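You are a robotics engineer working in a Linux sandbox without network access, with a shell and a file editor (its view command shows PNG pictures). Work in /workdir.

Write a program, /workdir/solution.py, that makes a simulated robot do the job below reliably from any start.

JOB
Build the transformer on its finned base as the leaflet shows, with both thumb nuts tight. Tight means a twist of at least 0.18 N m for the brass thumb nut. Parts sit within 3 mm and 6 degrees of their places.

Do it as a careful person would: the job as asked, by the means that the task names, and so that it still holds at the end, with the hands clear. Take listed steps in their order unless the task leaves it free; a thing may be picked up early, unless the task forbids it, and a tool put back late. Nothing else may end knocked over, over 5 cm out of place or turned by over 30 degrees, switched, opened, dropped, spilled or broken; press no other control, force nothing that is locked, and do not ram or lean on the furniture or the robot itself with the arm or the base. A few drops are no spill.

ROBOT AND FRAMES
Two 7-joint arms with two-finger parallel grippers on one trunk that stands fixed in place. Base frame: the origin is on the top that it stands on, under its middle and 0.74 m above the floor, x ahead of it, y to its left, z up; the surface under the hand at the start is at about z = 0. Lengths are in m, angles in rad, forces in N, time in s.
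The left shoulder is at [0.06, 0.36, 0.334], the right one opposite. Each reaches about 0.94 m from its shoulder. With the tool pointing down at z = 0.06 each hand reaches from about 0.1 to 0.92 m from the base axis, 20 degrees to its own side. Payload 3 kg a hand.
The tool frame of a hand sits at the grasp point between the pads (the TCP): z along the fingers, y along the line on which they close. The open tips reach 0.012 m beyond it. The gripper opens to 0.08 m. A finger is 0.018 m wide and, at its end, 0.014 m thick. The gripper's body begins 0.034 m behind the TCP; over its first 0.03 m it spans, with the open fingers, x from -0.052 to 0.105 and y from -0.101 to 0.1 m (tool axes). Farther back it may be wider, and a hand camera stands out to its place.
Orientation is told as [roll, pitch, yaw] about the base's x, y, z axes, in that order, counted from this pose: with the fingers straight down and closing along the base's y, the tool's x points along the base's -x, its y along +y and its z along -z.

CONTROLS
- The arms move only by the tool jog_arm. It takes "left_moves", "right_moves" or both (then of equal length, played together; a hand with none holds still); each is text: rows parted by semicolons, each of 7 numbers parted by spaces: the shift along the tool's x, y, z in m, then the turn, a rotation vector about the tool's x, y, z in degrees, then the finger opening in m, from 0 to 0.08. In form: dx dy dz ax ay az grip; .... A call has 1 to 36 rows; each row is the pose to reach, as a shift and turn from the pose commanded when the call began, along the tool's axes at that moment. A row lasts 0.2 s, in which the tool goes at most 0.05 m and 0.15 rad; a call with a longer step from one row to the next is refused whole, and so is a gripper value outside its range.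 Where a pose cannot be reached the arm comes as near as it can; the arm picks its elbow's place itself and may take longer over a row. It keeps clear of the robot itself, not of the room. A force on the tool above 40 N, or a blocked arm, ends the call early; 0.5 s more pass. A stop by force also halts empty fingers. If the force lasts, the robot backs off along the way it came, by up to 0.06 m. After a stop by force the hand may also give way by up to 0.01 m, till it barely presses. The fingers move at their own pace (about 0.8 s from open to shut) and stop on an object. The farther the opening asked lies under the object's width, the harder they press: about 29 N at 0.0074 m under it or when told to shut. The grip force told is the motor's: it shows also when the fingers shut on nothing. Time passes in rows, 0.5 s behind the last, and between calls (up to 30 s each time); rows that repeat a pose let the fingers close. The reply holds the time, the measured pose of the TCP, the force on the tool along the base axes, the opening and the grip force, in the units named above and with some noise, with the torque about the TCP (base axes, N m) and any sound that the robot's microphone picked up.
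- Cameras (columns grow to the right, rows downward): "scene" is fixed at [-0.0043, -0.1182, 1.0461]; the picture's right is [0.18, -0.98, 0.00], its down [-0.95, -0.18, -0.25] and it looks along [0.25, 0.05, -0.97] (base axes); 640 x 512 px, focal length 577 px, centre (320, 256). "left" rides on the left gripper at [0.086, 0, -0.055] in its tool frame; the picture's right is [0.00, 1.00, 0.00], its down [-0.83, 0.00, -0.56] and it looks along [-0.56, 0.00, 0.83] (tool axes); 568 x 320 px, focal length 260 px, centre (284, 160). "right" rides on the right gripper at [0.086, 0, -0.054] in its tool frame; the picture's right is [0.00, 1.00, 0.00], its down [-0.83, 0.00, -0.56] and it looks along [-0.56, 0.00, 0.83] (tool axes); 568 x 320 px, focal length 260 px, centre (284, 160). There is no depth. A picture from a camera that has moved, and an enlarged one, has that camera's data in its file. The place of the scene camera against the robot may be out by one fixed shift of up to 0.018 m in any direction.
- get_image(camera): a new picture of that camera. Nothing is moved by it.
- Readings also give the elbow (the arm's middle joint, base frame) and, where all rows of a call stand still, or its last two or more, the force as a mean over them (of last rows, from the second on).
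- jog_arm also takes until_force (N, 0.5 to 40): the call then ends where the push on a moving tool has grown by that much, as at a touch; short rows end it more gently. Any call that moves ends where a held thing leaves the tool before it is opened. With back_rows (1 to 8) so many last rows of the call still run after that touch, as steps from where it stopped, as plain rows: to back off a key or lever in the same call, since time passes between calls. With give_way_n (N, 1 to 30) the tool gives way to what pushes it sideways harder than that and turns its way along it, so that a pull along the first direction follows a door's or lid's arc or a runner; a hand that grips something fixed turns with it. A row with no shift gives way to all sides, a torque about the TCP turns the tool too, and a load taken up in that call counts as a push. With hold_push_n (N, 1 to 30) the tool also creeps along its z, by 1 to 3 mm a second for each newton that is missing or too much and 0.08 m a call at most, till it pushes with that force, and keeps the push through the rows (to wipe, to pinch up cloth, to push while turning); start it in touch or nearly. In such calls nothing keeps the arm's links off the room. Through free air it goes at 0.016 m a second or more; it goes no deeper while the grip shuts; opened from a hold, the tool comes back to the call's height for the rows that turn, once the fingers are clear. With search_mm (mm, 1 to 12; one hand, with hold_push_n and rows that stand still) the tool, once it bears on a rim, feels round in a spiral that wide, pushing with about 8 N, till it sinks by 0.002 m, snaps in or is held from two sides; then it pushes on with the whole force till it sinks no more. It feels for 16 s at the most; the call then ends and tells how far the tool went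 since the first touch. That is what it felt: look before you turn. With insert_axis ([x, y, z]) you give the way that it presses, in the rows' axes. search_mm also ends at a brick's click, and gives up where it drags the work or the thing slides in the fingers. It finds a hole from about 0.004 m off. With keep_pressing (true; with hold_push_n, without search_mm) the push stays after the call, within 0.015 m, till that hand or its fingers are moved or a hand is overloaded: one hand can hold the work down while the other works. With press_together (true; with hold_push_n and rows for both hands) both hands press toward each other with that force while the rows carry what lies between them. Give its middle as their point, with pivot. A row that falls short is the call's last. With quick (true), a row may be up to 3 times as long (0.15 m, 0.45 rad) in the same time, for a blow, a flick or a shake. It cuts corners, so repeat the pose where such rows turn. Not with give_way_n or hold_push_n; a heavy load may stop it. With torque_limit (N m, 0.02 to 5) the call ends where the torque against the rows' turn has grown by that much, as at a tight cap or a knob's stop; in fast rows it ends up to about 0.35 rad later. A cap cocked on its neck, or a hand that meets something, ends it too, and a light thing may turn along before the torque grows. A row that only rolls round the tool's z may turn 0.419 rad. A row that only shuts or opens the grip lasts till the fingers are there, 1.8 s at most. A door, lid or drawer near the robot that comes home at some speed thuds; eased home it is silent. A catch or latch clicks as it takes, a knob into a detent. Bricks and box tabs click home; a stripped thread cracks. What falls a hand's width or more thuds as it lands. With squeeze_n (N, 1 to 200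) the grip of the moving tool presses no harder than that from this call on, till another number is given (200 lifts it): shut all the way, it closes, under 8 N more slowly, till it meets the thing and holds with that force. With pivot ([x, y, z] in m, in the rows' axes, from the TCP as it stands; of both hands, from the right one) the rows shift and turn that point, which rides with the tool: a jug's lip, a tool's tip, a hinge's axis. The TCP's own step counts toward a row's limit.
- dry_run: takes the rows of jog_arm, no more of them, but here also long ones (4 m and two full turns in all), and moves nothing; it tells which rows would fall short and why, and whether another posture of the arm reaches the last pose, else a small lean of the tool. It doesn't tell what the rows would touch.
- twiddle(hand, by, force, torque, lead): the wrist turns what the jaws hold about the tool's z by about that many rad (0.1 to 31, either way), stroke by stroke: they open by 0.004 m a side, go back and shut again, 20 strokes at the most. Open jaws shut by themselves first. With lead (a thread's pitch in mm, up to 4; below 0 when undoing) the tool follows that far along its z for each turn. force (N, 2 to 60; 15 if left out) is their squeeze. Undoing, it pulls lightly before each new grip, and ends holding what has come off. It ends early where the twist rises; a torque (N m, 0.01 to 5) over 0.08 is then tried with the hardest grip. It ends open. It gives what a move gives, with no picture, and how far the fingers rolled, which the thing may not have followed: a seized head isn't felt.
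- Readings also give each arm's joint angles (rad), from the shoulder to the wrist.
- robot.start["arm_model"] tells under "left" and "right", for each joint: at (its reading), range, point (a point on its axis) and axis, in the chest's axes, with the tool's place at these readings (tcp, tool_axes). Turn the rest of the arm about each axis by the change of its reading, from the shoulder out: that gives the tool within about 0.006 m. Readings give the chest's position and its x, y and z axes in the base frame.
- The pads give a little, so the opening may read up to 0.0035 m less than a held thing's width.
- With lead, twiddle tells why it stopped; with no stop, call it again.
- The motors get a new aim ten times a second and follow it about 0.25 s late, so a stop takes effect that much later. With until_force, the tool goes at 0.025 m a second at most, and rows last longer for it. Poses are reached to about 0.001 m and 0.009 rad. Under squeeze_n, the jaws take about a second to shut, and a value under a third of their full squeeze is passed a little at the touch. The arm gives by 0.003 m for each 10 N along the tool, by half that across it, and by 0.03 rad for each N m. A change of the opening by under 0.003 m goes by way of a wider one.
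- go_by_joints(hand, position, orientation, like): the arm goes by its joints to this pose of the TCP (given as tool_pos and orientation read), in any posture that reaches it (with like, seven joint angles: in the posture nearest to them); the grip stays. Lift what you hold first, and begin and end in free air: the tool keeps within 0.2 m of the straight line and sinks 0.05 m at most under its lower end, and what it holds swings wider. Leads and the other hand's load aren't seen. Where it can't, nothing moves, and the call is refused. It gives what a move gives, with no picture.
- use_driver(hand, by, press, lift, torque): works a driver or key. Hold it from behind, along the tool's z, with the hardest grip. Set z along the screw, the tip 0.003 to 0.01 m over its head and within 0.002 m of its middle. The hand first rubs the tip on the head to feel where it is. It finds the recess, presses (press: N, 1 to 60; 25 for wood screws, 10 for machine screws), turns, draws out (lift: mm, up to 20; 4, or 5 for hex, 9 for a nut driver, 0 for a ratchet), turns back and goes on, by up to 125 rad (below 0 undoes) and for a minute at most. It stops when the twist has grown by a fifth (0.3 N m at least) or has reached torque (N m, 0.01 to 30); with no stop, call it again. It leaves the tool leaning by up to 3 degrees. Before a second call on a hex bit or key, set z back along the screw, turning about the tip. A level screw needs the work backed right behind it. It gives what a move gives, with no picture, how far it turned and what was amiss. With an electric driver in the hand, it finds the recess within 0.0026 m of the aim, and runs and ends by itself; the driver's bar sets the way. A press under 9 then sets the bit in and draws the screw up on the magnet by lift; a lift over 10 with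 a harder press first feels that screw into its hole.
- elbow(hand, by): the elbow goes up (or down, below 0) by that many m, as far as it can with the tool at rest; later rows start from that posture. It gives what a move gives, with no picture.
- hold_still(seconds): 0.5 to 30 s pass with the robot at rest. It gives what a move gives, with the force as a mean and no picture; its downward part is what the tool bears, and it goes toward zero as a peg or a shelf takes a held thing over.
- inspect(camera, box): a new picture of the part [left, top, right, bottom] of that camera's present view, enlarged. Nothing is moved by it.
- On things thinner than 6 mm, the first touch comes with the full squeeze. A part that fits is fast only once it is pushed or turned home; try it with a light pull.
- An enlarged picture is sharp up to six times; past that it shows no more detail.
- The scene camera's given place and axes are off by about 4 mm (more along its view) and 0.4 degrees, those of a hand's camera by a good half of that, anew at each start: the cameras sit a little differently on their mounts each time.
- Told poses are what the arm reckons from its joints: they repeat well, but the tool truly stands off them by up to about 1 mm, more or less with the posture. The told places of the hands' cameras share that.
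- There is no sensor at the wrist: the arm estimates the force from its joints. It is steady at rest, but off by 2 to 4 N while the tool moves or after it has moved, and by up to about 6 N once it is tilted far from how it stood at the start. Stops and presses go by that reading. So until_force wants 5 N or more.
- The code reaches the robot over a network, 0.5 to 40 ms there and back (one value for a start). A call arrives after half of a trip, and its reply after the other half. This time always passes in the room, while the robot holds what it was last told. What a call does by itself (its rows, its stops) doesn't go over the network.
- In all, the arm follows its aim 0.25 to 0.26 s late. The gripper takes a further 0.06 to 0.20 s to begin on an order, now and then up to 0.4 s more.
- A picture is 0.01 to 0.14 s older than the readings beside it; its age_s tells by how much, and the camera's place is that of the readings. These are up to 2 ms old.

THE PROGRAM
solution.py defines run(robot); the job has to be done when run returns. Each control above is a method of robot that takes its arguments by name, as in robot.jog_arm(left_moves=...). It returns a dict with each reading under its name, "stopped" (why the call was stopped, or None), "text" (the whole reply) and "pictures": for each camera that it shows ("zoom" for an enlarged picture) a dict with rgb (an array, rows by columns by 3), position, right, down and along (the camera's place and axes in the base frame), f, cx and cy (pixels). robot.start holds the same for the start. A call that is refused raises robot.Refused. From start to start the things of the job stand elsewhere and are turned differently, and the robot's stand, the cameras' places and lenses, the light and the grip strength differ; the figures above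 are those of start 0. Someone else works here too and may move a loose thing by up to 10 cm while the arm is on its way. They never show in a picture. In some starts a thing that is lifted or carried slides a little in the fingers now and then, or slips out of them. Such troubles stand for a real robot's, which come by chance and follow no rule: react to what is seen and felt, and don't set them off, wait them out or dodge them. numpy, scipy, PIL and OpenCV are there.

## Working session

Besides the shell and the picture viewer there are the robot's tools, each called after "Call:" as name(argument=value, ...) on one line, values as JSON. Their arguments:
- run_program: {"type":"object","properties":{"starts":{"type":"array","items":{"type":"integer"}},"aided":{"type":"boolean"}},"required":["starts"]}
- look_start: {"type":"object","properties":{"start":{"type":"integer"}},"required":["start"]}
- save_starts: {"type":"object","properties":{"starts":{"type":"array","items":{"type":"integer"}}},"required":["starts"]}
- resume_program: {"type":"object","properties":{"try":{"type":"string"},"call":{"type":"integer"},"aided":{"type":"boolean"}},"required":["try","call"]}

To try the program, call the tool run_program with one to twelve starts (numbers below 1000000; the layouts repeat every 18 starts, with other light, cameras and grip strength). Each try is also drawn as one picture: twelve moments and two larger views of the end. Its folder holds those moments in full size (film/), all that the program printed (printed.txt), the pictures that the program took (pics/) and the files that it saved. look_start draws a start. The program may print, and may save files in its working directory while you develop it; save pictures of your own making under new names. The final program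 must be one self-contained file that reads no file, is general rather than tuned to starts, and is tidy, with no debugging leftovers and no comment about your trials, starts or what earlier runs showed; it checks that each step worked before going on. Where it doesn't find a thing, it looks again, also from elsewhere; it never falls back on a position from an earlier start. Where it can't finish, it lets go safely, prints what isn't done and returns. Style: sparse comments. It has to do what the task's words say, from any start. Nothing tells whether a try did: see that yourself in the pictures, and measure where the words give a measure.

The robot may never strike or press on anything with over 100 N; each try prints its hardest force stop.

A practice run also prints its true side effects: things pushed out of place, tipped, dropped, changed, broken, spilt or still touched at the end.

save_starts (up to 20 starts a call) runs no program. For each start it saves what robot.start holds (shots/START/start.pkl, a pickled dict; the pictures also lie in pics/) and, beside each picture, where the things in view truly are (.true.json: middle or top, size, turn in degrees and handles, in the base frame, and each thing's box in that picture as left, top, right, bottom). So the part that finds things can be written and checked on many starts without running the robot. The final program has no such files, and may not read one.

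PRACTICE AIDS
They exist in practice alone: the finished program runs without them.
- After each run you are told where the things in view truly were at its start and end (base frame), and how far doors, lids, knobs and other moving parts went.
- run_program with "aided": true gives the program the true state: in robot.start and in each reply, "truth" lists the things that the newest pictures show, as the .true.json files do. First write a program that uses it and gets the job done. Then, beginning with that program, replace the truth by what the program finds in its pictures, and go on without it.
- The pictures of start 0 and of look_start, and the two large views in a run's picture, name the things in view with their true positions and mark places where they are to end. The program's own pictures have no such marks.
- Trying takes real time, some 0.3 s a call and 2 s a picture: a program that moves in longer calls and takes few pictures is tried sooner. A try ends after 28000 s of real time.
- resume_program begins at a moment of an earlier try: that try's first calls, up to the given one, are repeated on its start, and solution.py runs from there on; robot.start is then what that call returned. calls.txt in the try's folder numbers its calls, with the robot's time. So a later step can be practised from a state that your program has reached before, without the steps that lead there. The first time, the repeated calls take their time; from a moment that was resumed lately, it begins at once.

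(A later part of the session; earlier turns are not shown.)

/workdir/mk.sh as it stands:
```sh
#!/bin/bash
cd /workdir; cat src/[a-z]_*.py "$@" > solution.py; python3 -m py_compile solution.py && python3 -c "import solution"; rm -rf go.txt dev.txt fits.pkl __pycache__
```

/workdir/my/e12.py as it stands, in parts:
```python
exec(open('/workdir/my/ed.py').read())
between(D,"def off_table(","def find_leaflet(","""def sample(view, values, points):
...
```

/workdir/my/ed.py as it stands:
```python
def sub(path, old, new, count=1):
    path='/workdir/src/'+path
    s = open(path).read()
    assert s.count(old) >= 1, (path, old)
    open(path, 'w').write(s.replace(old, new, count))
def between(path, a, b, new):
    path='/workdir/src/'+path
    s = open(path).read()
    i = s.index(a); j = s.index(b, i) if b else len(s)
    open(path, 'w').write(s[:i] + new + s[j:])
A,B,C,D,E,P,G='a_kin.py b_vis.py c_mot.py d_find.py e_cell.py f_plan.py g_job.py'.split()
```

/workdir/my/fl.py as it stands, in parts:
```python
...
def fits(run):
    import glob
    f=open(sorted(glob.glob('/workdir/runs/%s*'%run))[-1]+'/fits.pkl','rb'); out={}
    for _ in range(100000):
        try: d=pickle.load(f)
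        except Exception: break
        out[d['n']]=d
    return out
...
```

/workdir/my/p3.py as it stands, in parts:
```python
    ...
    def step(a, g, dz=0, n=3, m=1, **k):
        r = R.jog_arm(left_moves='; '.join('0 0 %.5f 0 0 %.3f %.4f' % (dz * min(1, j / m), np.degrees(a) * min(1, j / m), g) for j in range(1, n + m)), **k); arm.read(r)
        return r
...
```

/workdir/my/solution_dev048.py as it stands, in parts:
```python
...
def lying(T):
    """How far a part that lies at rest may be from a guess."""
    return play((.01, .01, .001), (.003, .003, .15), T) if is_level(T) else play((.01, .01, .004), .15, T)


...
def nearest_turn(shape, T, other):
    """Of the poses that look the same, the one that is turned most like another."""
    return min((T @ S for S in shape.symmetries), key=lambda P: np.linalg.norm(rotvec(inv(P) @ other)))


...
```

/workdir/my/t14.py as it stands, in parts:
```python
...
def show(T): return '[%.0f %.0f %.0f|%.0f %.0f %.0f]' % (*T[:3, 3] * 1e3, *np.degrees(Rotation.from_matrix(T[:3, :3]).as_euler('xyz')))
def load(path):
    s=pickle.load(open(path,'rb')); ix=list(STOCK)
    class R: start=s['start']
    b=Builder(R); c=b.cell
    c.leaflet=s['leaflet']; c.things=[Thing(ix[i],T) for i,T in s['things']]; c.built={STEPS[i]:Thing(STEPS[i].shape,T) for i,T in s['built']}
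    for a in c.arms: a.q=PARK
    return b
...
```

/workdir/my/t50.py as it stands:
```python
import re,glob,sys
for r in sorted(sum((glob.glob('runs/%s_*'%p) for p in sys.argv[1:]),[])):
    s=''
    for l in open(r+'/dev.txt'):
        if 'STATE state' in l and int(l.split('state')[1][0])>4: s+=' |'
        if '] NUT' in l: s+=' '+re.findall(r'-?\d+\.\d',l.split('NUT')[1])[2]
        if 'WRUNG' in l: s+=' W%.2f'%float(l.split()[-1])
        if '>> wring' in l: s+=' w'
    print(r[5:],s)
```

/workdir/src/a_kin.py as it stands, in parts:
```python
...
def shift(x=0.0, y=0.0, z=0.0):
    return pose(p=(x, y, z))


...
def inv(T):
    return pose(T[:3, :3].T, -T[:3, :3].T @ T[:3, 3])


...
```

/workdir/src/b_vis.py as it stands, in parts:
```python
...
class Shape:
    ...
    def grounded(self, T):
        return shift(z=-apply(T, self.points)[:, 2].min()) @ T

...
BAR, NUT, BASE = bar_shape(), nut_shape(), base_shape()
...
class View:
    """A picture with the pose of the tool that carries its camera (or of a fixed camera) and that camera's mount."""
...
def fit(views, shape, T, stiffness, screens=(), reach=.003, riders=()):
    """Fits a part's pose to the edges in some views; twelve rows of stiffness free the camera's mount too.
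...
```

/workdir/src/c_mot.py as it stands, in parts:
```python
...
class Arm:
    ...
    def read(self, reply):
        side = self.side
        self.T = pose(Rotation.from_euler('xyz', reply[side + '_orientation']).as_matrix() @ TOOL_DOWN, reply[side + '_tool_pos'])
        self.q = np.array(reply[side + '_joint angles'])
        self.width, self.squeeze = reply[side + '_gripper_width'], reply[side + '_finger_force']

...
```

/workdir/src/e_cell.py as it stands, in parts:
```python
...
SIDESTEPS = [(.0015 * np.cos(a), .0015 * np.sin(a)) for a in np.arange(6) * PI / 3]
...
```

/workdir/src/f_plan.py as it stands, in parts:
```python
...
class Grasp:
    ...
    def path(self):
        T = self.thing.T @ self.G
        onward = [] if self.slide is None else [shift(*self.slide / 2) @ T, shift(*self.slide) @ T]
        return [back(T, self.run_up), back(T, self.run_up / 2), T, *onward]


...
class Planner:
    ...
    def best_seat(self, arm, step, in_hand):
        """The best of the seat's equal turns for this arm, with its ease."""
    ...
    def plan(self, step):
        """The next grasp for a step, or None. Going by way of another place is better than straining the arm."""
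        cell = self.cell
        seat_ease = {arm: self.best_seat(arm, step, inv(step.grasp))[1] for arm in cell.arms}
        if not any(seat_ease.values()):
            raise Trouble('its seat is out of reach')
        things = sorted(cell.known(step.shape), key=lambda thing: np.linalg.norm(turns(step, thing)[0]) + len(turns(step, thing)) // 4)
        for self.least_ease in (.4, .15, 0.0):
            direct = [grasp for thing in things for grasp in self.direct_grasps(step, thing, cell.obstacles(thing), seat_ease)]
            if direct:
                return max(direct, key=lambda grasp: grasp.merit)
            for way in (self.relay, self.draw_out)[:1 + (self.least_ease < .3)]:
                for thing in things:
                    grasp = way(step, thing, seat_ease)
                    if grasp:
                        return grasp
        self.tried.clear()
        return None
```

```bash
cd /workdir && grep -nE "<< plan|!!|>> (pick|insert|lay_down|recover)|fit#.*check_load|TEXT" runs/056_start240/dev.txt | cut -c1-250 | sed -n 1,48p
```

```text
17:[21 11s] << plan ('right', '[349.1 -3.8 0.0|0.0 -0.0 116.3]', 'tool', '[350.0 -5.6 32.0|0.0 -12.0 116.3]', 0.14, 2.95, 'least', 0.4, None, None) cpu 0.1
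25:[44 53s] << plan ('right', '[349.1 -3.8 0.0|0.0 -0.0 116.3]', 'tool', '[348.2 -2.0 32.0|-0.0 -12.0 -63.7]', 0.14, 3.22, 'least', 0.4, None, None) cpu 0.1
33:[52 66s] >> pick 
36:[55 70s]   fit#19 check_load core share 0.86 n 127 d [-0.1 0.2 1.5|-0.1 -0.3 0.1] 
37:[55 70s] >> insert right lower core
39:[61 77s]   fit#21 check_load core share 0.90 n 127 d [-0.0 -0.0 -0.1|0.0 0.0 -0.0] 
42:[63 80s]   fit#23 check_load core share 0.88 n 90 d [-0.2 0.0 -0.1|0.0 0.0 0.0] 
45:[65 81s]   fit#25 check_load core share 0.87 n 90 d [0.0 0.0 0.0|0.0 -0.0 -0.0] 
49:[68 85s]   fit#27 check_load core share 0.93 n 74 d [0.2 0.0 0.1|0.0 -0.3 -0.1] 
60:[72 90s] << plan ('right', '[148.9 137.0 0.0|0.0 0.0 117.2]', 'tool', '[142.7 149.0 14.5|-0.0 -0.0 -62.8]', 0.14, 2.85, 'least', 0.4, None, None) cpu 0.0
74:[81 103s] >> pick 
77:[83 106s] TEXT time: 106.4 | right joints allow a turn about the tool's z of: [5.76, -0.524] | stopped in row 8 (right hand): the held thing left the tool; the commanded pose is now the measured one
78:[83 106s] !! pick the right arm was stopped: stopped in row 8 (right hand): the held thing left the tool; the commanded pose is now the measured one
79:[83 106s] >> recover yellow coil 
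84:[87 109s] << plan ('right', '[155.1 139.4 21.6|-126.1 90.0 0.0]', 'tool', '[150.1 146.3 33.1|-0.0 -0.0 126.1]', 0.14, 1.8, 'least', 0.4, None, ('[480.7 -345.6 25.8|-180.0 31.5 81.1]', 'tool', '[478.5 -359.7 24.6|-0.0 58.5 -98.9]')) cpu 1.3
92:[95 121s] >> pick 
95:[98 124s]   fit#43 check_load yellow coil share 0.99 n 208 d [-1.2 -0.3 -0.2|-0.0 0.1 -0.1] 
96:[98 124s] >> lay_down 
97:[101 130s]   fit#44 check_load yellow coil share 1.00 n 208 d [0.1 -0.0 0.1|-0.0 0.2 -0.0] 
105:[106 137s] << plan ('right', '[479.7 -352.8 17.0|-180.0 -0.0 79.3]', 'tool', '[477.2 -366.0 14.5|0.0 -0.0 79.3]', 0.14, 3.51, 'least', 0.4, None, None) cpu 0.1
113:[116 148s] >> pick 
116:[119 152s]   fit#50 check_load yellow coil share 1.00 n 159 d [-0.0 0.2 -1.3|-0.2 -0.3 -0.1] 
117:[119 152s] >> insert right yellow coil
118:[119 152s] !! insert the seat is out of reach with this grip
119:[119 152s] >> recover yellow coil 
121:[121 153s] >> insert right yellow coil
122:[121 153s] !! insert the seat is out of reach with this grip
123:[121 153s] >> recover yellow coil 
124:[122 153s] >> lay_down 
125:[124 154s]   fit#51 check_load yellow coil share 1.00 n 159 d [0.0 -0.0 0.0|-0.0 -0.0 0.0] 
133:[129 162s] << plan ('right', '[480.0 -349.8 17.0|-180.0 -0.0 79.2]', 'tool', '[477.5 -363.1 14.5|0.0 -0.0 79.2]', 0.14, 3.51, 'least', 0.4, None, None) cpu 0.1
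141:[136 169s] >> pick 
144:[139 173s]   fit#57 check_load yellow coil share 0.97 n 160 d [0.1 0.2 -1.4|0.3 -0.2 -0.1] 
145:[139 173s] >> insert right yellow coil
146:[139 173s] !! insert the seat is out of reach with this grip
147:[139 173s] >> recover yellow coil 
149:[141 174s] >> insert right yellow coil
150:[141 174s] !! insert the seat is out of reach with this grip
151:[141 174s] >> recover yellow coil 
152:[142 174s] >> insert right yellow coil
153:[142 174s] !! insert the seat is out of reach with this grip
154:[142 174s] >> recover yellow coil 
155:[143 174s] >> lay_down 
156:[145 175s]   fit#58 check_load yellow coil share 0.99 n 160 d [-0.0 0.0 -0.0|0.1 0.0 -0.1] 
170:[150 182s] << plan ('right', '[479.8 -349.0 17.0|-180.0 0.0 79.1]', 'tool', '[477.3 -362.2 14.5|0.0 0.0 79.1]', 0.14, 3.51, 'least', 0.4, None, None) cpu 0.1
184:[157 190s] >> pick 
187:[160 193s]   fit#76 check_load yellow coil share 0.78 n 157 d [-1.1 0.2 -1.7|-0.2 1.7 0.2] 
188:[160 193s]   fit#77 check_load yellow coil share 1.00 n 158 d [0.2 0.2 1.6|0.1 -0.4 -0.3] 
```

```bash
cd /workdir && python3 my/t50.py 056 | cut -c1-200; grep -nE "TWIST|WRUNG|>> (wring|run_down|hand_at)" runs/056_start248/dev.txt | cut -c1-160; grep -E "better base" runs/056_start248/dev.txt | awk '{print $1,$2,$NF}' | tail -45 | tr '\n' ';'
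```

```text
056_start232  | 5.3 4.6 3.9 3.0 2.3 1.6 | 5.2 4.4 3.6 2.8 2.0 1.3 0.5 w 0.3 W0.17 -0.6 w -0.5 W0.21 | 1.4 1.4 0.5 0.1 w -0.0 W0.26 | 0.1 0.0
056_start234  | 5.2 4.3 3.5 2.8 2.1 1.4 | 6.1 5.4 4.6 3.9 3.1 2.4 1.7 0.7 0.4 w -0.1 W0.35 | 1.3 1.6 0.1 0.2 w -0.2 W0.24 | 0.6 0.5
056_start236  | 5.2 5.1 3.9 3.3 2.6 1.9 1.2 | 4.9 4.2 3.4 2.6 2.0 1.2 0.4 -0.3 w -0.2 W0.02 -1.0 w -1.0 W0.39 | 0.9 1.3 0.8 0.6 w 0.3 W0.24 | 0.4 0.1
056_start238  | 5.6 4.9 3.9 3.3 2.4 1.6 1.0 | 5.4 4.5 3.9 3.1 2.4 1.6 0.8 0.2 w -0.5 W0.24 | 0.9 1.2 -1.0 1.0 w -0.1 W0.26 | 0.5 0.0
056_start240 
056_start242  | 5.9 5.3 4.2 3.6 2.8 2.2 1.4 | 5.3 4.6 3.7 3.0 2.3 1.6 0.6 -0.1 w 0.1 W0.37 | 0.6 1.0 0.3 w 0.8 W0.29 | 0.5 0.1
056_start243  | 5.2 4.4 5.3 4.0 2.0 1.1 | 5.8 5.2 4.3 3.6 2.9 2.2 1.4 0.5 0.1 w -0.2 W0.22 | 1.3 1.7 0.2 0.6 w 0.5 W0.24 | 0.5 -0.3
056_start245  | 5.4 4.9 3.9 3.4 2.5 1.9 0.9 | 6.0 5.2 4.5 3.7 3.0 2.2 1.6 0.9 -0.0 w -0.3 W0.30 | 0.9 1.1 0.5 w 0.3 W0.26 | 0.7 0.4
056_start246  | 5.1 4.5 3.6 2.8 2.2 1.3 | 5.6 4.8 4.2 3.3 2.7 1.8 1.2 0.4 w 0.0 W0.42 | 2.1 1.0 0.1 w 0.1 W0.23 | 0.2 -0.1
056_start247  | 5.5 4.8 4.1 3.4 2.7 1.9 1.2 | 5.3 4.8 3.8 3.1 2.4 1.9 1.0 0.3 w 0.2 W0.37 | 0.9 0.8 0.2 w -0.3 W0.26 | 0.7 0.1
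056_start248  | 5.0 4.2 3.4 2.7 2.0 1.3 | 6.3 5.5 4.9 4.0 3.3 2.5 1.7 1.0 0.4 w -0.0 W0.28 | 1.3 1.1 0.3 w -0.1 W0.22 | 0.4 0.3
056_start249  | 5.5 4.7 4.0 3.2 2.5 1.7 1.0 | 5.3 4.4 3.8 3.0 2.3 1.4 0.7 -0.0 w 0.6 W0.17 -0.7 w -0.6 W0.21 | 0.6 1.0 0.1 w 0.3 W0.21 | -0.2 -0.2
309:[275 356s] >> hand_at first nut
310:[275 356s] >> run_down left first nut 
473:[409 549s] >> hand_at second nut
474:[409 549s] >> run_down left second nut 
556:[463 646s] >> wring left second nut
566:[492 668s] TWIST [0.21 0.2  0.24 0.39 0.31 0.34 0.28 0.21 0.23] 0.27917060192051524 0.7414492921838287
568:[502 674s] TWIST [0.13 0.09 0.13 0.17 0.04 0.02 0.01 0.06 0.13] 0.27917060192051524 1.0795358926852339
571:[505 678s] WRUNG 0.27917060192051524
574:[506 679s] >> hand_at first nut
584:[512 687s] >> run_down left first nut 
603:[524 706s] >> wring left first nut
619:[553 728s] TWIST [ 0.24  0.17  0.19  0.08 -0.02 -0.04 -0.04  0.08  0.24] 0.07879195617940746 0.19394202723345325
621:[563 735s] TWIST [0.36 0.29 0.14 0.32 0.1  0.12 0.25 0.18 0.13] 0.22400958617894356 0.3542730125862604
623:[573 742s] TWIST [-0.01 -0.   -0.02  0.06  0.06  0.19  0.14  0.02  0.17] 0.22400958617894356 0.3895207015910794
628:[580 745s] WRUNG 0.22400958617894356
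631:[581 747s] >> hand_at second nut
[277 359s] 0.4];[283 369s] 0.0];[289 380s] 0.3];[295 390s] 0.3];[301 401s] -0.4];[307 411s] 0.3];[397 537s] 0.2];[400 538s] -0.0];[402 539s] 0.0];[405 543s] -0.1];[411 552s] -0.3];[417 563s] 0.7];[423 574s] -0.2];[429 584s] -0.1];[435 595s] -0.2];[441 606s] 0.0];[447 616s] -0.4];[453 628s] 0.2];[459 639s] -1.1];[480 658s] -4.0];[480 658s] -3.1];[492 668s] -0.7];[502 674s] -0.3];[504 675s] -6.6];[509 684s] 0.2];[510 684s] 0.0];[514 688s] -0.2];[520 699s] -0.3];[541 718s] -2.9];[541 718s] -1.1];[541 718s] 0.0];[541 718s] 0.0];[541 718s] 0.0];[541 718s] 0.0];[541 718s] 0.0];[541 718s] 0.0];[553 728s] -0.2];[563 735s] -0.2];[573 742s] -0.0];[575 742s] 0.5];[577 743s] -0.6];[579 744s] -3.1];[585 753s] -0.0];[586 753s] 0.0];[589 756s] 0.0];
```

```bash
cd /workdir && python3 - <<'EOF'
import glob,pickle,numpy as np,os
out=[]
for d in sorted(glob.glob('runs/04[6-9]_*')+glob.glob('runs/05*')):
    if os.path.exists(d+'/state8.pkl') and os.path.exists(d+'/state1.pkl'):
        h=[pickle.load(open(d+'/state%d.pkl'%k,'rb'))['heading'] for k in (1,6,7,8)]
        a=np.degrees([np.arctan2(np.cross(h[0],x)[2],h[0]@x) for x in h[1:]])
        out.append((round(-a[2],1),d[5:],a.round(1).tolist()))
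out.sort(); print(len(out),[float(o[0]) for o in out]); print(out[-5:])
EOF
python3 - <<'EOF'
exec(open('/workdir/my/ed.py').read())
sub(G,"""        cell = self.cell
        seat = self.planner.best_seat(arm, step, arm.in_hand)[0]
""","""        cell = self.cell
        twin = inv(arm.in_hand) @ nearest_turn(step.shape, arm.in_hand, inv(step.grasp))
        arm.in_hand, arm.load.T = arm.in_hand @ twin, arm.load.T @ twin
        seat = self.planner.best_seat(arm, step, arm.in_hand)[0]
""")
EOF
grep -n "def dev_resume\|_load_state" my/*.py | head; ls my/*.py | tr '\n' ' '
```

```text
54 [1.7, 2.5, 2.6, 2.7, 2.9, 2.9, 2.9, 3.0, 3.4, 3.6, 3.9, 4.0, 4.0, 4.0, 4.3, 4.5, 4.5, 4.5, 4.6, 4.6, 4.7, 4.8, 5.2, 5.7, 5.8, 5.8, 5.9, 5.9, 6.1, 6.3, 6.5, 6.8, 6.9, 7.1, 7.1, 7.6, 7.7, 7.7, 7.8, 8.0, 8.3, 8.8, 8.9, 9.2, 9.4, 10.3, 10.6, 11.0, 12.3, 14.7, 16.4, 20.9, 35.2, 45.4]
[(np.float64(14.7), '055_start251', [0.1, -8.7, -14.7]), (np.float64(16.4), '047_start117', [-0.6, -10.1, -16.4]), (np.float64(20.9), '056_start248', [0.7, -13.6, -20.9]), (np.float64(35.2), '048_start169', [1.2, -34.5, -35.2]), (np.float64(45.4), '053_start197', [-1.2, -34.3, -45.4])]
my/dev.py:98:def _load_state(robot, path):
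my/e13.py:2:    b = _load_state(robot, '/workdir/runs/048_start143/state4.pkl'); c = b.cell
my/p2.py:3:    b = _load_state(robot, '/workdir/runs/025_start12/state3.pkl')
my/p3.py:6:    b = _load_state(robot, '/workdir/runs/027_start12/state6.pkl')
my/p4.py:8:    b = _load_state(robot, '/workdir/runs/032_start2/state7.pkl')
my/p8.py:3:    b = _load_state(robot, '/workdir/runs/041_start61/state1.pkl'); c = b.cell
my/p9.py:3:    b = _load_state(robot, '/workdir/runs/045_start100/state3.pkl'); c = b.cell
my/solution_dev048.py:2000:def _load_state(robot, path):
my/t7.py:7:b = _load_state(R, '/workdir/runs/020_start12/state1.pkl')
my/dev.py my/devlib.py my/e1.py my/e10.py my/e11.py my/e12.py my/e13.py my/e2.py my/e3.py my/e4.py my/e5.py my/e6.py my/e7.py my/e8.py my/e9.py my/ed.py my/final_054.py my/fl.py my/k1.py my/k2.py my/k3.py my/k4.py my/k5.py my/k6.py my/m1.py my/m2.py my/m3.py my/m4.py my/m5.py my/m6.py my/meas.py my/mont.py my/p1.py my/p2.py my/p3.py my/p4.py my/p5.py my/p6.py my/p7.py my/p8.py my/p9.py my/p_survey.py my/replay.py my/showlog.py my/solution_dev048.py my/t1.py my/t10.py my/t11.py my/t12.py my/t13.py my/t14.py my/t15.py my/t16.py my/t17.py my/t18.py my/t19.py my/t2.py my/t20.py my/t21.py my/t22.py my/t23.py my/t24.py my/t25.py my/t26.py my/t27.py my/t28.py my/t3.py my/t30.py my/t31.py my/t32.py my/t33.py my/t34.py my/t35.py my/t36.py my/t37.py my/t38.py my/t39.py my/t4.py my/t40.py my/t41.py my/t42.py my/t43.py my/t44.py my/t44b.py my/t44c.py my/t45.py my/t46.py my/t47.py my/t48.py my/t49.py my/t5.py my/t50.py my/t51.py my/t52.py my/t6.py my/t60.py my/t61.py my/t62.py my/t63.py my/t64.py my/t65.py my/t66.py my/t7.py my/t8.py my/t9.py my/v1.py my/v2.py 
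```

```bash
cd /workdir && for r in 048_start169 053_start197; do echo == $r; cat runs/$r/printed.txt | cut -c1-150; awk '/STATE state6/{f=1} f' runs/$r/dev.txt | grep -E "better base|recognise#.* base|!!|>> (wring|run_down|hand_at|insert|reach_for)|WRUNG|STATE" | awk '/better base/{y=$NF; sub(/]/,"",y); if (y>1||y<-1) print $1,$2,"yaw",y; next} {print}' | cut -c1-140; done
```

```text
== 048_start169
blue coil: the blue coil is not where it was
first nut: the nut is not seen on its stud
first nut: the nut is not seen on its stud
first nut: the nut is not seen on its stud
second nut: the nut is not where it was
second nut: the nut is not where it was
second nut: the base is not where it was
second nut: the base is not where it was
second nut: the base is not where it was
second nut: the right arm was stopped: stopped in row 13 (right hand): the held thing left the tool; the commanded pose is now the measured one
second nut: the base is not where it was
second nut: the nut is not seen on its stud
The transformer is built and both nuts are tight.
[443 670s] STATE state6 443
[443 670s] >> reach_for 
[468 702s] !! lay_down the nut is not where it was
[468 702s] !! pick the nut is not where it was
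[477 712s]   recognise#274 base [209.  98.  30.] [206.2 83.8 -1.4|-0.0 0.0 20.5]
[477 712s] >> reach_for 
[490 733s] >> reach_for 
[515 772s] !! lay_down the nut is not where it was
[515 772s] !! pick the nut is not where it was
[518 775s] >> reach_for 
[539 804s] >> reach_for 
[552 820s] >> insert right second nut
[569 842s] >> hand_at second nut
[569 842s] >> run_down right second nut 
[603 898s]   recognise#326 base [182.  54.  30.] [167.4 62.3 0.6|0.1 -0.2 -160.8]
[603 898s] !! run_down the base is not where it was
[606 906s] >> hand_at second nut
[618 928s] >> run_down right second nut 
[628 940s]   recognise#356 base [188.  48.  30.] [179.5 59.7 0.5|-0.1 -0.3 12.6]
[628 940s] !! run_down the base is not where it was
[631 944s] >> hand_at second nut
[636 949s] >> run_down right second nut 
[646 962s]   recognise#374 base [189.  47.  30.] [183.1 60.1 1.0|-0.1 -0.1 7.8]
[646 962s] !! run_down the base is not where it was
[649 966s] >> hand_at second nut
[654 970s] >> run_down right second nut 
[659 979s] !! run_down the right arm was stopped: stopped in row 13 (right hand): the held thing left the tool; the commanded pose is now th
[662 982s] >> hand_at second nut
[667 989s]   recognise#392 base [215.  50.  30.] [199.9 59.4 -0.0|-0.0 0.2 177.6]
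[667 989s] !! hand_at the base is not where it was
[670 992s] >> hand_at second nut
[676 1001s] >> run_down right second nut 
[690 1025s] !! run_down the nut is not seen on its stud
[693 1028s] >> hand_at second nut
[698 1035s] >> run_down right second nut 
[716 1064s] >> wring right second nut
[772 1101s] WRUNG 0.2020364156542986
[773 1102s] STATE state7 773
[773 1102s] >> hand_at first nut
[781 1113s] >> run_down right first nut 
[783 1115s] >> wring right first nut
[833 1152s] WRUNG 0.33449523084591104
[834 1154s] STATE state8 834
[834 1154s] >> hand_at second nut
== 053_start197
The transformer is built and both nuts are tight.
[321 478s] STATE state6 321
[321 478s] >> reach_for 
[333 495s] >> insert left second nut
[349 510s] yaw -0.3
[353 516s] >> hand_at second nut
[353 516s] >> run_down left second nut 
[355 519s] yaw -0.1
[361 529s] yaw -0.2
[373 550s] yaw -0.2
[379 560s] yaw -0.1
[385 571s] yaw -0.0
[391 582s] yaw -0.3
[397 592s] yaw -0.1
[407 610s] >> wring left second nut
[424 621s] yaw 2.2
[424 621s] yaw -0.5
[424 621s] yaw -0.8
[424 621s] yaw -0.0
[424 621s] WRUNG 0.0
[424 621s] >> run_down left second nut 
[426 624s] yaw 1.4
[442 654s] >> wring left second nut
[459 666s] yaw -0.5
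[471 675s] yaw -0.2
[491 689s] yaw -0.2
[505 697s] yaw -0.6
[506 698s] WRUNG 0.25660111648981826
[507 700s] STATE state7 507
[507 700s] >> hand_at first nut
[511 705s] yaw -0.0
[513 708s] >> run_down left first nut 
[515 710s] yaw -0.1
[525 729s] >> wring left first nut
[554 750s] yaw -0.1
[554 750s] yaw -0.0
[564 758s] yaw -0.3
[564 758s] yaw -0.1
[564 758s] yaw -0.1
[564 758s] yaw -0.1
[564 758s] yaw -0.1
[564 758s] yaw -0.1
[564 758s] yaw -0.1
[566 759s] yaw -0.0
[568 760s] yaw -0.1
[570 761s] yaw -0.1
[573 763s] WRUNG 0.23897574683061878
[574 764s] STATE state8 574
[574 764s] >> hand_at second nut
```

```bash
cd /workdir && cat > my/t70.py <<'EOF'
import pickle,sys,numpy as np,re
run=sys.argv[1]
L={}
for l in open(run+'/dev.txt'):
    m=re.match(r'\[(\d+) .*fit#(\d+)',l)
    if m: L[int(m[2])]=int(m[1])
f=open(run+'/fits.pkl','rb'); last=None
while True:
    try: d=pickle.load(f)
    except EOFError: break
    if d['who']=='recognise': continue
    c=L.get(d['n'],0)
    if int(sys.argv[2])<=c<=int(sys.argv[3]):
        T=d['r'][0]
        if d['shape']=='base': print(c,d['n'],'base',(T[:2,3]*1e3).round(1),round(np.degrees(np.arctan2(T[1,0],T[0,0])),1),'%.2f'%d['r'][1],end=' ; ')
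        else: print(c,d['n'],d['shape'],(T[:3,3]*1e3).round(1),'%.2f'%d['r'][1])
EOF
python3 my/t70.py runs/053_start197 385 575 | cut -c1-420; awk -F'[][ ]' '$2>=397 && $2<=445' runs/053_start197/dev.txt | grep -v "fit#" | cut -c1-200
```

```text
385 192 base [268.8  60.2] 12.4 0.95 ; 385 193 nut [222.8  50.3 103.4] 0.91
385 194 nut [222.8  50.3 103.4] 0.91
391 195 base [270.1  60.8] 12.1 0.94 ; 391 196 nut [224.   51.2 102.7] 0.88
391 197 nut [224.   51.1 102.7] 0.88
397 198 base [271.2  60.8] 12.0 0.91 ; 397 199 nut [224.9  51.2 102.1] 0.90
397 200 nut [225.   51.2 102.1] 0.90
403 201 base [273.2  57.4] 7.8 0.93 ; 403 202 nut [226.5  51.2 101.8] 0.92
403 203 nut [226.6  51.2 101.7] 0.90
424 204 base [274.4  57.5] 6.4 0.45 ; 424 205 base [275.9  55.1] 1.7 0.60 ; 424 206 base [271.7  53.6] 5.4 0.37 ; 424 207 base [274.4  52.8] 1.3 0.44 ; 424 208 base [274.1  49.8] -1.9 0.35 ; 424 209 base [276.1  49.8] -5.6 0.38 ; 424 210 base [273.9  45.7] -6.8 0.32 ; 424 211 base [273.7  43.9] -9.3 0.29 ; 424 212 base [278.8  53.6] -0.4 0.63 ; 424 213 base [278.3  55.1] -2.6 0.53 ; 424 214 base [275.9  55.1] 1.7 0.6
424 219 nut [232.2  53.3  98. ] 0.28
426 220 base [278.7  53.5] 1.0 0.87 ; 426 221 nut [232.1  53.  102.9] 0.80
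426 222 nut [232.2  53.  102.9] 0.80
432 223 base [280.7  49.5] -4.1 0.97 ; 432 224 nut [233.6  53.1 101.8] 0.92
432 225 nut [233.6  53.1 101.8] 0.92
438 226 base [280.5  44.5] -9.0 0.92 ; 438 227 nut [234.   51.9 101.6] 0.92
438 228 nut [234.   51.9 101.6] 0.92
459 229 base [282.8  45.3] -12.0 0.63 ; 459 230 base [281.7  40.1] -11.8 0.94 ; 459 231 nut [236.   49.7 102. ] 0.95
459 232 nut [236.   49.6 102. ] 0.94
471 233 base [281.3  40. ] -11.4 0.81 ; 471 234 base [281.3  40.2] -11.6 0.87 ; 481 235 base [281.4  41.1] -12.6 0.94 ; 491 236 base [281.5  41.1] -12.8 0.86 ; 501 237 base [281.1  41.2] -12.8 0.97 ; 503 238 base [281.8  41.2] -12.6 1.00 ; 505 239 base [278.7  42.9] -13.9 0.28 ; 505 240 base [279.3  40.7] -15.6 0.29 ; 505 241 base [280.1  35.6] -20.1 1.00 ; 510 242 base [279.3  34.2] -19.8 0.97 ; 510 243 nut [324.6  
510 244 nut [325.   18.1 102.4] 0.92
511 245 base [279.3  34.2] -19.8 0.96 ; 511 246 nut [324.   18.5 103.4] 0.93
511 247 nut [324.1  18.5 103.3] 0.93
515 248 base [280.3  34.6] -20.0 0.94 ; 515 249 nut [324.5  18.3 102.9] 0.88
515 250 nut [324.5  18.4 102.9] 0.88
521 251 base [280.2  36.1] -21.5 0.98 ; 521 252 nut [324.   18.9 102.7] 0.90
521 253 nut [324.   18.9 102.6] 0.90
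542 254 base [278.4  39.4] -24.0 0.87 ; 542 255 nut [322.1  20.2 102.4] 0.92
542 256 nut [322.1  20.2 102.4] 0.92
554 257 base [278.3  39.4] -24.0 0.79 ; 554 258 base [278.2  39.3] -23.9 0.81 ; 554 259 base [278.2  39.3] -24.0 0.79 ; 554 260 base [278.2  39.3] -23.9 0.81 ; 554 261 base [278.2  39.3] -24.0 0.79 ; 554 262 base [277.7  38.3] -23.5 0.71 ; 554 263 base [277.7  38.3] -23.5 0.71 ; 564 264 base [278.8  39.7] -24.2 0.83 ; 564 265 base [278.7  39.7] -24.3 0.85 ; 564 266 base [278.7  39.7] -24.3 0.85 ; 564 267 base [278.7 
[397 592s] NUT [-0.3 0.1 1.0|0.2 0.4 0.0]
[398 593s] left jog_arm move<run_down  p [225.5  50.7 116.8] err [0.3 -0.4 -0.3|-0.0 -0.2 -0.4] w 39.1 ff 0.0 F [-0.3 -1.2  1.2] q [-0.74  0.67  1.58  2.78 -1.15  0.75  1.75]  
[399 595s] left jog_arm set_grip<run_down {'squeeze_n': 13} p [225.4  50.8 117.4] err [-0.1 0.1 0.6|0.0 0.0 0.0] w 25.5 ff 12.5 F [-0.2 -1.5  0.8] q [-0.74  0.67  1.58  2.78 -1.15  0.75  1.75]  
[400 598s] left jog_arm run_down<g  p [225.4  50.9 116.6] err [-0.1 0.2 -0.2|-0.1 0.5 67.7] w 25.1 ff 12.9 F [ 0.7 -1.3  1.5] q [-0.74  1.17  1.54  2.76 -1.44  1.19 -3.23]  
[401 599s] left jog_arm set_grip<let_go  p [225.4  50.9 116.6] err [0.0 0.0 0.0|0.0 0.0 0.0] w 39.1 ff 0.2 F [ 0.9 -0.7  1. ] q [-0.74  1.17  1.54  2.76 -1.44  1.19 -3.23]  
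[402 602s] left jog_arm g<tighten  p [224.9  51.4 117. ] err [-0.5 0.5 0.4|0.7 -0.2 -67.3] w 39.1 ff 0.1 F [0.8 0.2 0.6] q [-0.74  0.69  1.58  2.78 -1.17  0.77  1.77]  
[403 602s] NUT [-0.1 0.1 0.7|0.2 0.2 0.0]
[404 604s] left jog_arm move<run_down  p [227.3  51.  115.9] err [0.6 -0.1 -0.9|-0.1 0.1 -0.2] w 39.1 ff 0.0 F [ 0.3 -0.1  1.3] q [-0.74  0.69  1.57  2.78 -1.17  0.77  1.75]  
[405 606s] left jog_arm set_grip<run_down {'squeeze_n': 13} p [227.3  50.9 115.9] err [0.0 -0.1 0.0|0.1 -0.0 0.1] w 25.1 ff 12.8 F [0.5 0.2 1.3] q [-0.74  0.69  1.57  2.78 -1.17  0.76  1.76]  
[406 608s] left jog_arm run_down<g  p [226.4  51.3 115.3] err [-0.9 0.3 -0.6|-0.0 -0.4 -164.6] w 25.5 ff 12.4 F [-2.4  2.   1.8] q [-0.73  1.04  1.54  2.76 -1.37  1.07 -1.02]  
[407 610s] left jog_arm set_grip<let_go  p [226.4  51.4 115.3] err [0.0 0.1 0.0|-0.1 -0.1 0.0] w 39.5 ff 0.1 F [ 1.5 -1.4  1.6] q [-0.73  1.03  1.54  2.76 -1.37  1.06 -1.02]  
[407 610s] >> wring left second nut
[408 610s] left jog_arm g<tighten  p [227.3  51.3 116.2] err [0.9 0.0 0.9|-0.1 -0.2 29.2] w 39.5 ff 0.0 F [ 0.7 -0.1  0.7] q [-0.73  0.99  1.55  2.76 -1.35  1.03 -0.52]  
[424 621s] NUT [2.1 -1.2 2.8|-0.8 0.3 -0.0]
[424 621s] WRUNG 0.0
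[424 621s] >> run_down left second nut 
[425 624s] left jog_arm g<tighten  p [226.8  50.6 115.6] err [0.4 -0.7 0.3|0.3 -0.7 166.7] w 39.5 ff 0.0 F [ 0.8 -1.3  0.7] q [-0.74  0.69  1.56  2.78 -1.16  0.76  1.79]  
[426 624s] NUT [0.3 0.1 2.1|0.1 1.3 0.0]
[427 626s] left jog_arm move<run_down  p [232.4  53.1 118.2] err [0.6 0.2 0.3|0.2 -0.1 -0.4] w 39.5 ff 0.1 F [-0.6 -0.2 -0.1] q [-0.76  0.69  1.58  2.77 -1.16  0.78  1.77]  
[428 628s] left jog_arm set_grip<run_down {'squeeze_n': 13} p [232.4  53.1 118.1] err [0.0 0.0 -0.1|0.0 0.0 0.0] w 25.5 ff 12.1 F [-0.2 -0.2  0.6] q [-0.76  0.69  1.58  2.77 -1.16  0.78  1.77]  
[429 631s] left jog_arm run_down<g  p [232.7  52.9 117.6] err [0.3 -0.2 -0.6|-0.4 -0.1 62.0] w 25.8 ff 12.8 F [ 2.  -3.3  0.1] q [-0.75  1.19  1.55  2.75 -1.45  1.22 -3.31]  
[430 632s] left jog_arm set_grip<let_go  p [232.6  52.9 117.5] err [-0.1 0.0 -0.1|0.0 0.0 0.0] w 39.5 ff 0.0 F [ 0.1 -1.9 -0.2] q [-0.75  1.19  1.55  2.75 -1.44  1.22 -3.31]  
[431 635s] left jog_arm g<tighten  p [232.6  52.9 117.9] err [-0.1 0.0 0.3|0.2 0.4 -67.4] w 39.5 ff 0.0 F [ 1.  -0.2  0.6] q [-0.75  0.73  1.57  2.77 -1.19  0.81  1.69]  
[432 635s] NUT [-0.3 0.1 0.9|0.2 0.3 0.0]
[433 636s] left jog_arm move<run_down  p [233.5  53.  116. ] err [-0.4 -0.0 -0.8|-0.3 -0.1 -0.5] w 39.5 ff 0.1 F [ 1.2 -0.2  0.8] q [-0.75  0.73  1.56  2.77 -1.2   0.79  1.68]  
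[434 638s] left jog_arm set_grip<run_down {'squeeze_n': 13} p [233.5  53.  116. ] err [0.0 0.0 0.0|0.0 0.0 0.0] w 25.5 ff 12.2 F [0.9 0.1 0.8] q [-0.75  0.73  1.56  2.77 -1.2   0.8   1.68]  
[435 642s] left jog_arm run_down<g  p [233.9  53.5 115.5] err [0.4 0.5 -0.5|0.2 0.4 67.8] w 25.5 ff 12.9 F [ 4.9 -1.   0.5] q [-0.76  1.19  1.54  2.75 -1.45  1.21 -3.32]  
[436 643s] left jog_arm set_grip<let_go  p [233.   53.4 115.4] err [-0.9 -0.1 -0.1|0.0 0.0 0.0] w 39.1 ff 0.1 F [ 2.9 -1.2  0.1] q [-0.76  1.19  1.54  2.75 -1.45  1.2  -3.32]  
[437 646s] left jog_arm g<tighten  p [233.4  53.3 115.6] err [-0.5 -0.2 0.1|0.5 -0.0 -67.3] w 39.1 ff 0.1 F [ 0.  -0.5  0.7] q [-0.75  0.74  1.56  2.77 -1.2   0.81  1.69]  
[438 646s] NUT [-0.1 0.0 0.7|0.0 0.2 0.0]
[439 648s] left jog_arm move<run_down  p [234.4  51.7 116.4] err [0.3 -0.2 -0.2|0.0 -0.0 -0.5] w 39.1 ff 0.1 F [-0.1  0.   0.5] q [-0.74  0.74  1.56  2.77 -1.2   0.81  1.68]  
[440 649s] left jog_arm set_grip<run_down {'squeeze_n': 13} p [234.4  51.9 116.5] err [0.0 0.2 0.1|-0.4 -0.0 -0.0] w 25.5 ff 12.0 F [-0.2 -0.3  0.9] q [-0.75  0.74  1.56  2.77 -1.21  0.81  1.68]  
[441 652s] left jog_arm run_down<g  p [235.6  51.8 116.2] err [1.2 0.1 -0.2|0.0 0.0 115.1] w 25.8 ff 12.5 F [4.5 3.4 4.3] q [-0.75  1.16  1.54  2.74 -1.43  1.18 -2.5 ]  
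[442 654s] left jog_arm set_grip<let_go  p [235.7  51.8 116.2] err [0.1 0.0 0.0|0.0 -0.1 -0.1] w 39.5 ff 0.1 F [0.5 0.6 0.7] q [-0.75  1.16  1.54  2.74 -1.43  1.18 -2.5 ]  
[442 654s] >> wring left second nut
[443 655s] left jog_arm g<tighten  p [234.2  51.6 115.6] err [-1.4 -0.2 -0.6|-0.0 0.1 115.0] w 39.5 ff 0.0 F [ 0.8 -0.5  0.8] q [-0.74  1.02  1.54  2.75 -1.36  1.05 -0.51]  
```

```bash
cd /workdir && tail -1 runs/053_start197/calls.txt && printf 'def run(robot):\n    robot.get_image(camera="scene")\n' > solution.py
```

```text
586 784.0 s go_by_joints
```

Call:
resume_program(try="053_start197", call=586)

```text
start 197: the program ran to its end; ended at 784 s after 1 calls; force stops 0; side effects: none; picture: runs/057_start197/film.png
truly, at the start (base frame, m): 
truly, at the end (base frame, m): transformer base middle [0.282, 0.044, 0.055], turned -31.0 degrees; ferrite core middle [0.282, 0.044, 0.042], turned 149.0 degrees; wound coil middle [0.282, 0.044, 0.044], turned -30.0 degrees; wound coil middle [0.282, 0.044, 0.066], turned -31.0 degrees; ferrite core middle [0.282, 0.045, 0.075], turned 149.0 degrees; clamp bar middle [0.282, 0.043, 0.096], turned -31.0 degrees; brass thumb nut middle [0.242, 0.068, 0.109], turned 104.0 degrees; brass thumb nut middle [0.322, 0.02, 0.109], turned -30.0 degrees
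```

```bash
cd /workdir && ./mk.sh && cat > my/t71.py <<'EOF'
exec(open('my/t14.py').read().split("def load")[0])
import re,glob
def mkview(t):
    png,f,centre,holder,camera,screens=t
    v=View(dict(rgb=cv2.imdecode(png,1),f=f,cx=centre[0]+.5,cy=centre[1]+.5),holder,inv(holder)@camera,screens); return v
def one(run):
    L={}
    for l in open(run+'/dev.txt'):
        m=re.match(r'\[(\d+) .*fit#(\d+)',l)
        if m: L[int(m[2])]=int(m[1])
    f=open(run+'/fits.pkl','rb'); groups={}
    while True:
        try: d=pickle.load(f)
        except Exception: break
        if d['who']=='better' and d['shape']=='base':
            g=groups.setdefault(L.get(d['n']),[d,d])
            if d['r'][1]>g[1]['r'][1]: g[1]=d
    out=[]
    for c,(first,d) in groups.items():
        if d['r'][1]<.78:
            v=mkview(d['views'][0]); T=d['r'][0]; res=[]
            for k in (3,5):
                rs=[fit([v],BASE,g,lying(g),d['screens'],*d['a']) for g in (BASE.grounded(shift(*np.array(s)*k)@T) for s in SIDESTEPS)]
                b=max(rs,key=lambda r:r[1]); res.append('%d: %.2f %s'%(k,b[1],show(inv(T)@b[0])))
            b=fit([v],BASE,T,lying(T),d['screens'],.012,d['a'][1]); res.append('wide: %.2f %s'%(b[1],show(inv(T)@b[0])))
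            out.append('%s %s %.2f -> %s'%(run[5:],c,d['r'][1],' '.join(res)))
    return out
if __name__=='__main__':
    from multiprocessing import Pool
    runs=[r for r in sorted(glob.glob('runs/048*')+glob.glob('runs/05[356]*')) if os.path.exists(r+'/fits.pkl')]
    with Pool(2) as p:
        for o in p.imap(one,runs):
            for l in o: print(l,flush=True)
EOF
OMP_NUM_THREADS=1 timeout 400 python3 my/t71.py > my/t71.txt; wc -l my/t71.txt; awk '{b=$3; m=$6; if ($0 ~ /5: /) {split($0,a,"5: "); m2=substr(a[2],1,4)}; split($0,w,"wide: "); m3=substr(w[2],1,4); if (m>b+.08||m2>b+.08||m3>b+.08||b<.6) print}' my/t71.txt | cut -c1-170
```

```text
23 my/t71.txt
053_start197 424 0.63 -> 3: 0.83 [2 0 3|0 0 2] 5: 0.52 [2 7 1|0 0 4] wide: 0.65 [0 0 -0|0 -0 0]
```

```bash
cd /workdir && cut -c1-130 my/t71.txt; grep -E "fit#.*better base|recognise#.* base|NUT|!!" runs/048_start169/dev.txt | awk -F'[][ ]' '$2>=590 && $2<=692' | awk '{ if ($0 ~ /fit#/) printf "%s:%s ", substr($1,2), $7; else print "\n" substr($0,1,110)}' | cut -c1-260
```

```text
053_start187 473 0.78 -> 3: 0.75 [0 -0 -0|-0 -0 0] 5: 0.66 [0 6 -0|0 -0 -0] wide: 0.75 [0 -0 -0|-0 -0 0]
053_start187 485 0.78 -> 3: 0.77 [0 -0 -0|-0 -0 0] 5: 0.60 [0 6 -0|0 -0 -0] wide: 0.76 [0 -0 -0|-0 -0 0]
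053_start193 235 0.74 -> 3: 0.75 [-0 -0 0|-0 0 0] 5: 0.69 [7 -0 0|0 0 -0] wide: 0.74 [-0 0 -0|0 -0 -0]
053_start193 238 0.78 -> 3: 0.77 [-0 0 0|0 0 0] 5: 0.55 [8 0 -0|0 0 0] wide: 0.77 [-0 0 -0|0 0 0]
053_start196 266 0.76 -> 3: 0.76 [0 0 -0|0 -0 -0] 5: 0.55 [2 -6 -3|-0 0 -1] wide: 0.76 [0 0 0|0 -0 -0]
053_start196 734 0.78 -> 3: 0.76 [-0 0 -0|0 0 -0] 5: 0.56 [5 -0 -1|-0 0 1] wide: 0.82 [0 -0 0|0 -0 0]
053_start196 768 0.74 -> 3: 0.72 [0 -0 -0|-0 0 0] 5: 0.56 [-8 -1 -1|-0 0 1] wide: 0.73 [-0 0 0|0 0 0]
053_start197 424 0.63 -> 3: 0.83 [2 0 3|0 0 2] 5: 0.52 [2 7 1|0 0 4] wide: 0.65 [0 0 -0|0 -0 0]
055_start224 558 0.77 -> 3: 0.77 [-0 0 0|0 -0 -0] 5: 0.52 [-0 -6 0|-0 0 0] wide: 0.77 [-0 0 -0|0 -0 -0]
055_start227 482 0.73 -> 3: 0.76 [-0 -0 -0|-0 0 -0] 5: 0.69 [-0 6 -1|-0 0 0] wide: 0.73 [-0 -0 -0|-0 0 -0]
055_start237 520 0.76 -> 3: 0.81 [0 1 0|-0 0 -1] 5: 0.62 [7 1 -0|-0 -0 -1] wide: 0.77 [0 -0 0|-0 -0 -0]
055_start239 277 0.77 -> 3: 0.62 [3 0 -1|0 0 0] 5: 0.62 [3 0 -1|0 -0 0] wide: 0.76 [-0 0 -0|0 -0 0]
055_start241 370 0.77 -> 3: 0.68 [2 0 1|0 0 0] 5: 0.57 [7 -0 0|-0 -0 0] wide: 0.78 [0 -0 0|-0 0 -0]
055_start241 376 0.77 -> 3: 0.65 [-0 4 -1|-0 0 2] 5: 0.62 [-1 6 -1|-0 0 1] wide: 0.78 [0 0 0|-0 0 0]
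055_start241 388 0.76 -> 3: 0.76 [-0 -0 -0|-0 0 0] 5: 0.59 [-1 7 -1|-0 0 1] wide: 0.77 [0 0 0|-0 0 0]
055_start241 406 0.75 -> 3: 0.67 [2 0 -1|-0 -0 -1] 5: 0.67 [-0 6 -1|-0 0 1] wide: 0.75 [0 0 0|-0 0 -0]
055_start241 681 0.77 -> 3: 0.75 [-0 2 0|0 -0 -1] 5: 0.62 [0 5 -0|-0 0 0] wide: 0.79 [-0 -0 0|-0 0 -0]
055_start244 734 0.73 -> 3: 0.74 [-0 -0 -0|-0 0 0] 5: 0.66 [-0 7 -0|-0 -0 0] wide: 0.75 [-0 -0 -0|-0 0 -0]
055_start259 423 0.78 -> 3: 0.78 [-0 -0 -0|-0 0 0] 5: 0.62 [7 -0 0|-0 -0 0] wide: 0.79 [0 -0 0|-0 -0 0]
055_start259 441 0.77 -> 3: 0.69 [0 3 0|-0 0 0] 5: 0.62 [-0 7 -1|-0 0 2] wide: 0.77 [0 -0 0|-0 -0 0]
056_start238 506 0.78 -> 3: 0.77 [0 0 0|0 0 -0] 5: 0.49 [0 7 -1|-0 0 2] wide: 0.77 [-0 0 -0|0 0 -0]
056_start238 610 0.77 -> 3: 0.77 [-0 -0 -0|-0 0 0] 5: 0.72 [-0 6 -1|-0 0 1] wide: 0.77 [-0 -0 -0|-0 0 0]
056_start243 390 0.78 -> 3: 0.78 [0 -0 0|-0 0 0] 5: 0.78 [0 -0 0|-0 0 0] wide: 0.78 [-0 0 -1|0 0 -0]

[595 888s] NUT [-0.0 0.2 2.6|0.1 0.1 0.0]

[603 898s]   recognise#326 base [182.  54.  30.] [167.4 62.3 0.6|0.1 -0.2 -160.8]

[603 898s] !! run_down the base is not where it was

[616 924s] NUT [0.0 -0.1 3.5|0.3 -0.0 -0.0]

[620 929s] NUT [-0.1 0.1 1.9|0.1 0.3 0.0]

[628 940s]   recognise#356 base [188.  48.  30.] [179.5 59.7 0.5|-0.1 -0.3 12.6]

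[628 940s] !! run_down the base is not where it was

[634 945s] NUT [0.0 -0.1 3.2|0.2 -0.2 -0.0]

[638 950s] NUT [0.0 0.1 1.8|0.1 0.3 0.0]

[646 962s]   recognise#374 base [189.  47.  30.] [183.1 60.1 1.0|-0.1 -0.1 7.8]

[646 962s] !! run_down the base is not where it was

[652 967s] NUT [-0.0 -0.1 3.0|0.1 -0.1 -0.0]

[656 971s] NUT [0.0 0.1 1.5|0.0 0.2 0.0]

[659 979s] !! run_down the right arm was stopped: stopped in row 13 (right hand): the held thing left the tool

[667 989s]   recognise#392 base [215.  50.  30.] [199.9 59.4 -0.0|-0.0 0.2 177.6]

[667 989s] !! hand_at the base is not where it was

[674 997s] NUT [-0.2 0.1 2.5|0.2 0.2 0.0]

[678 1003s] NUT [0.1 0.3 1.4|0.1 0.2 0.0]

[684 1014s] NUT [-0.1 0.2 1.9|0.1 0.2 0.0]

[690 1025s] !! run_down the nut is not seen on its stud
```

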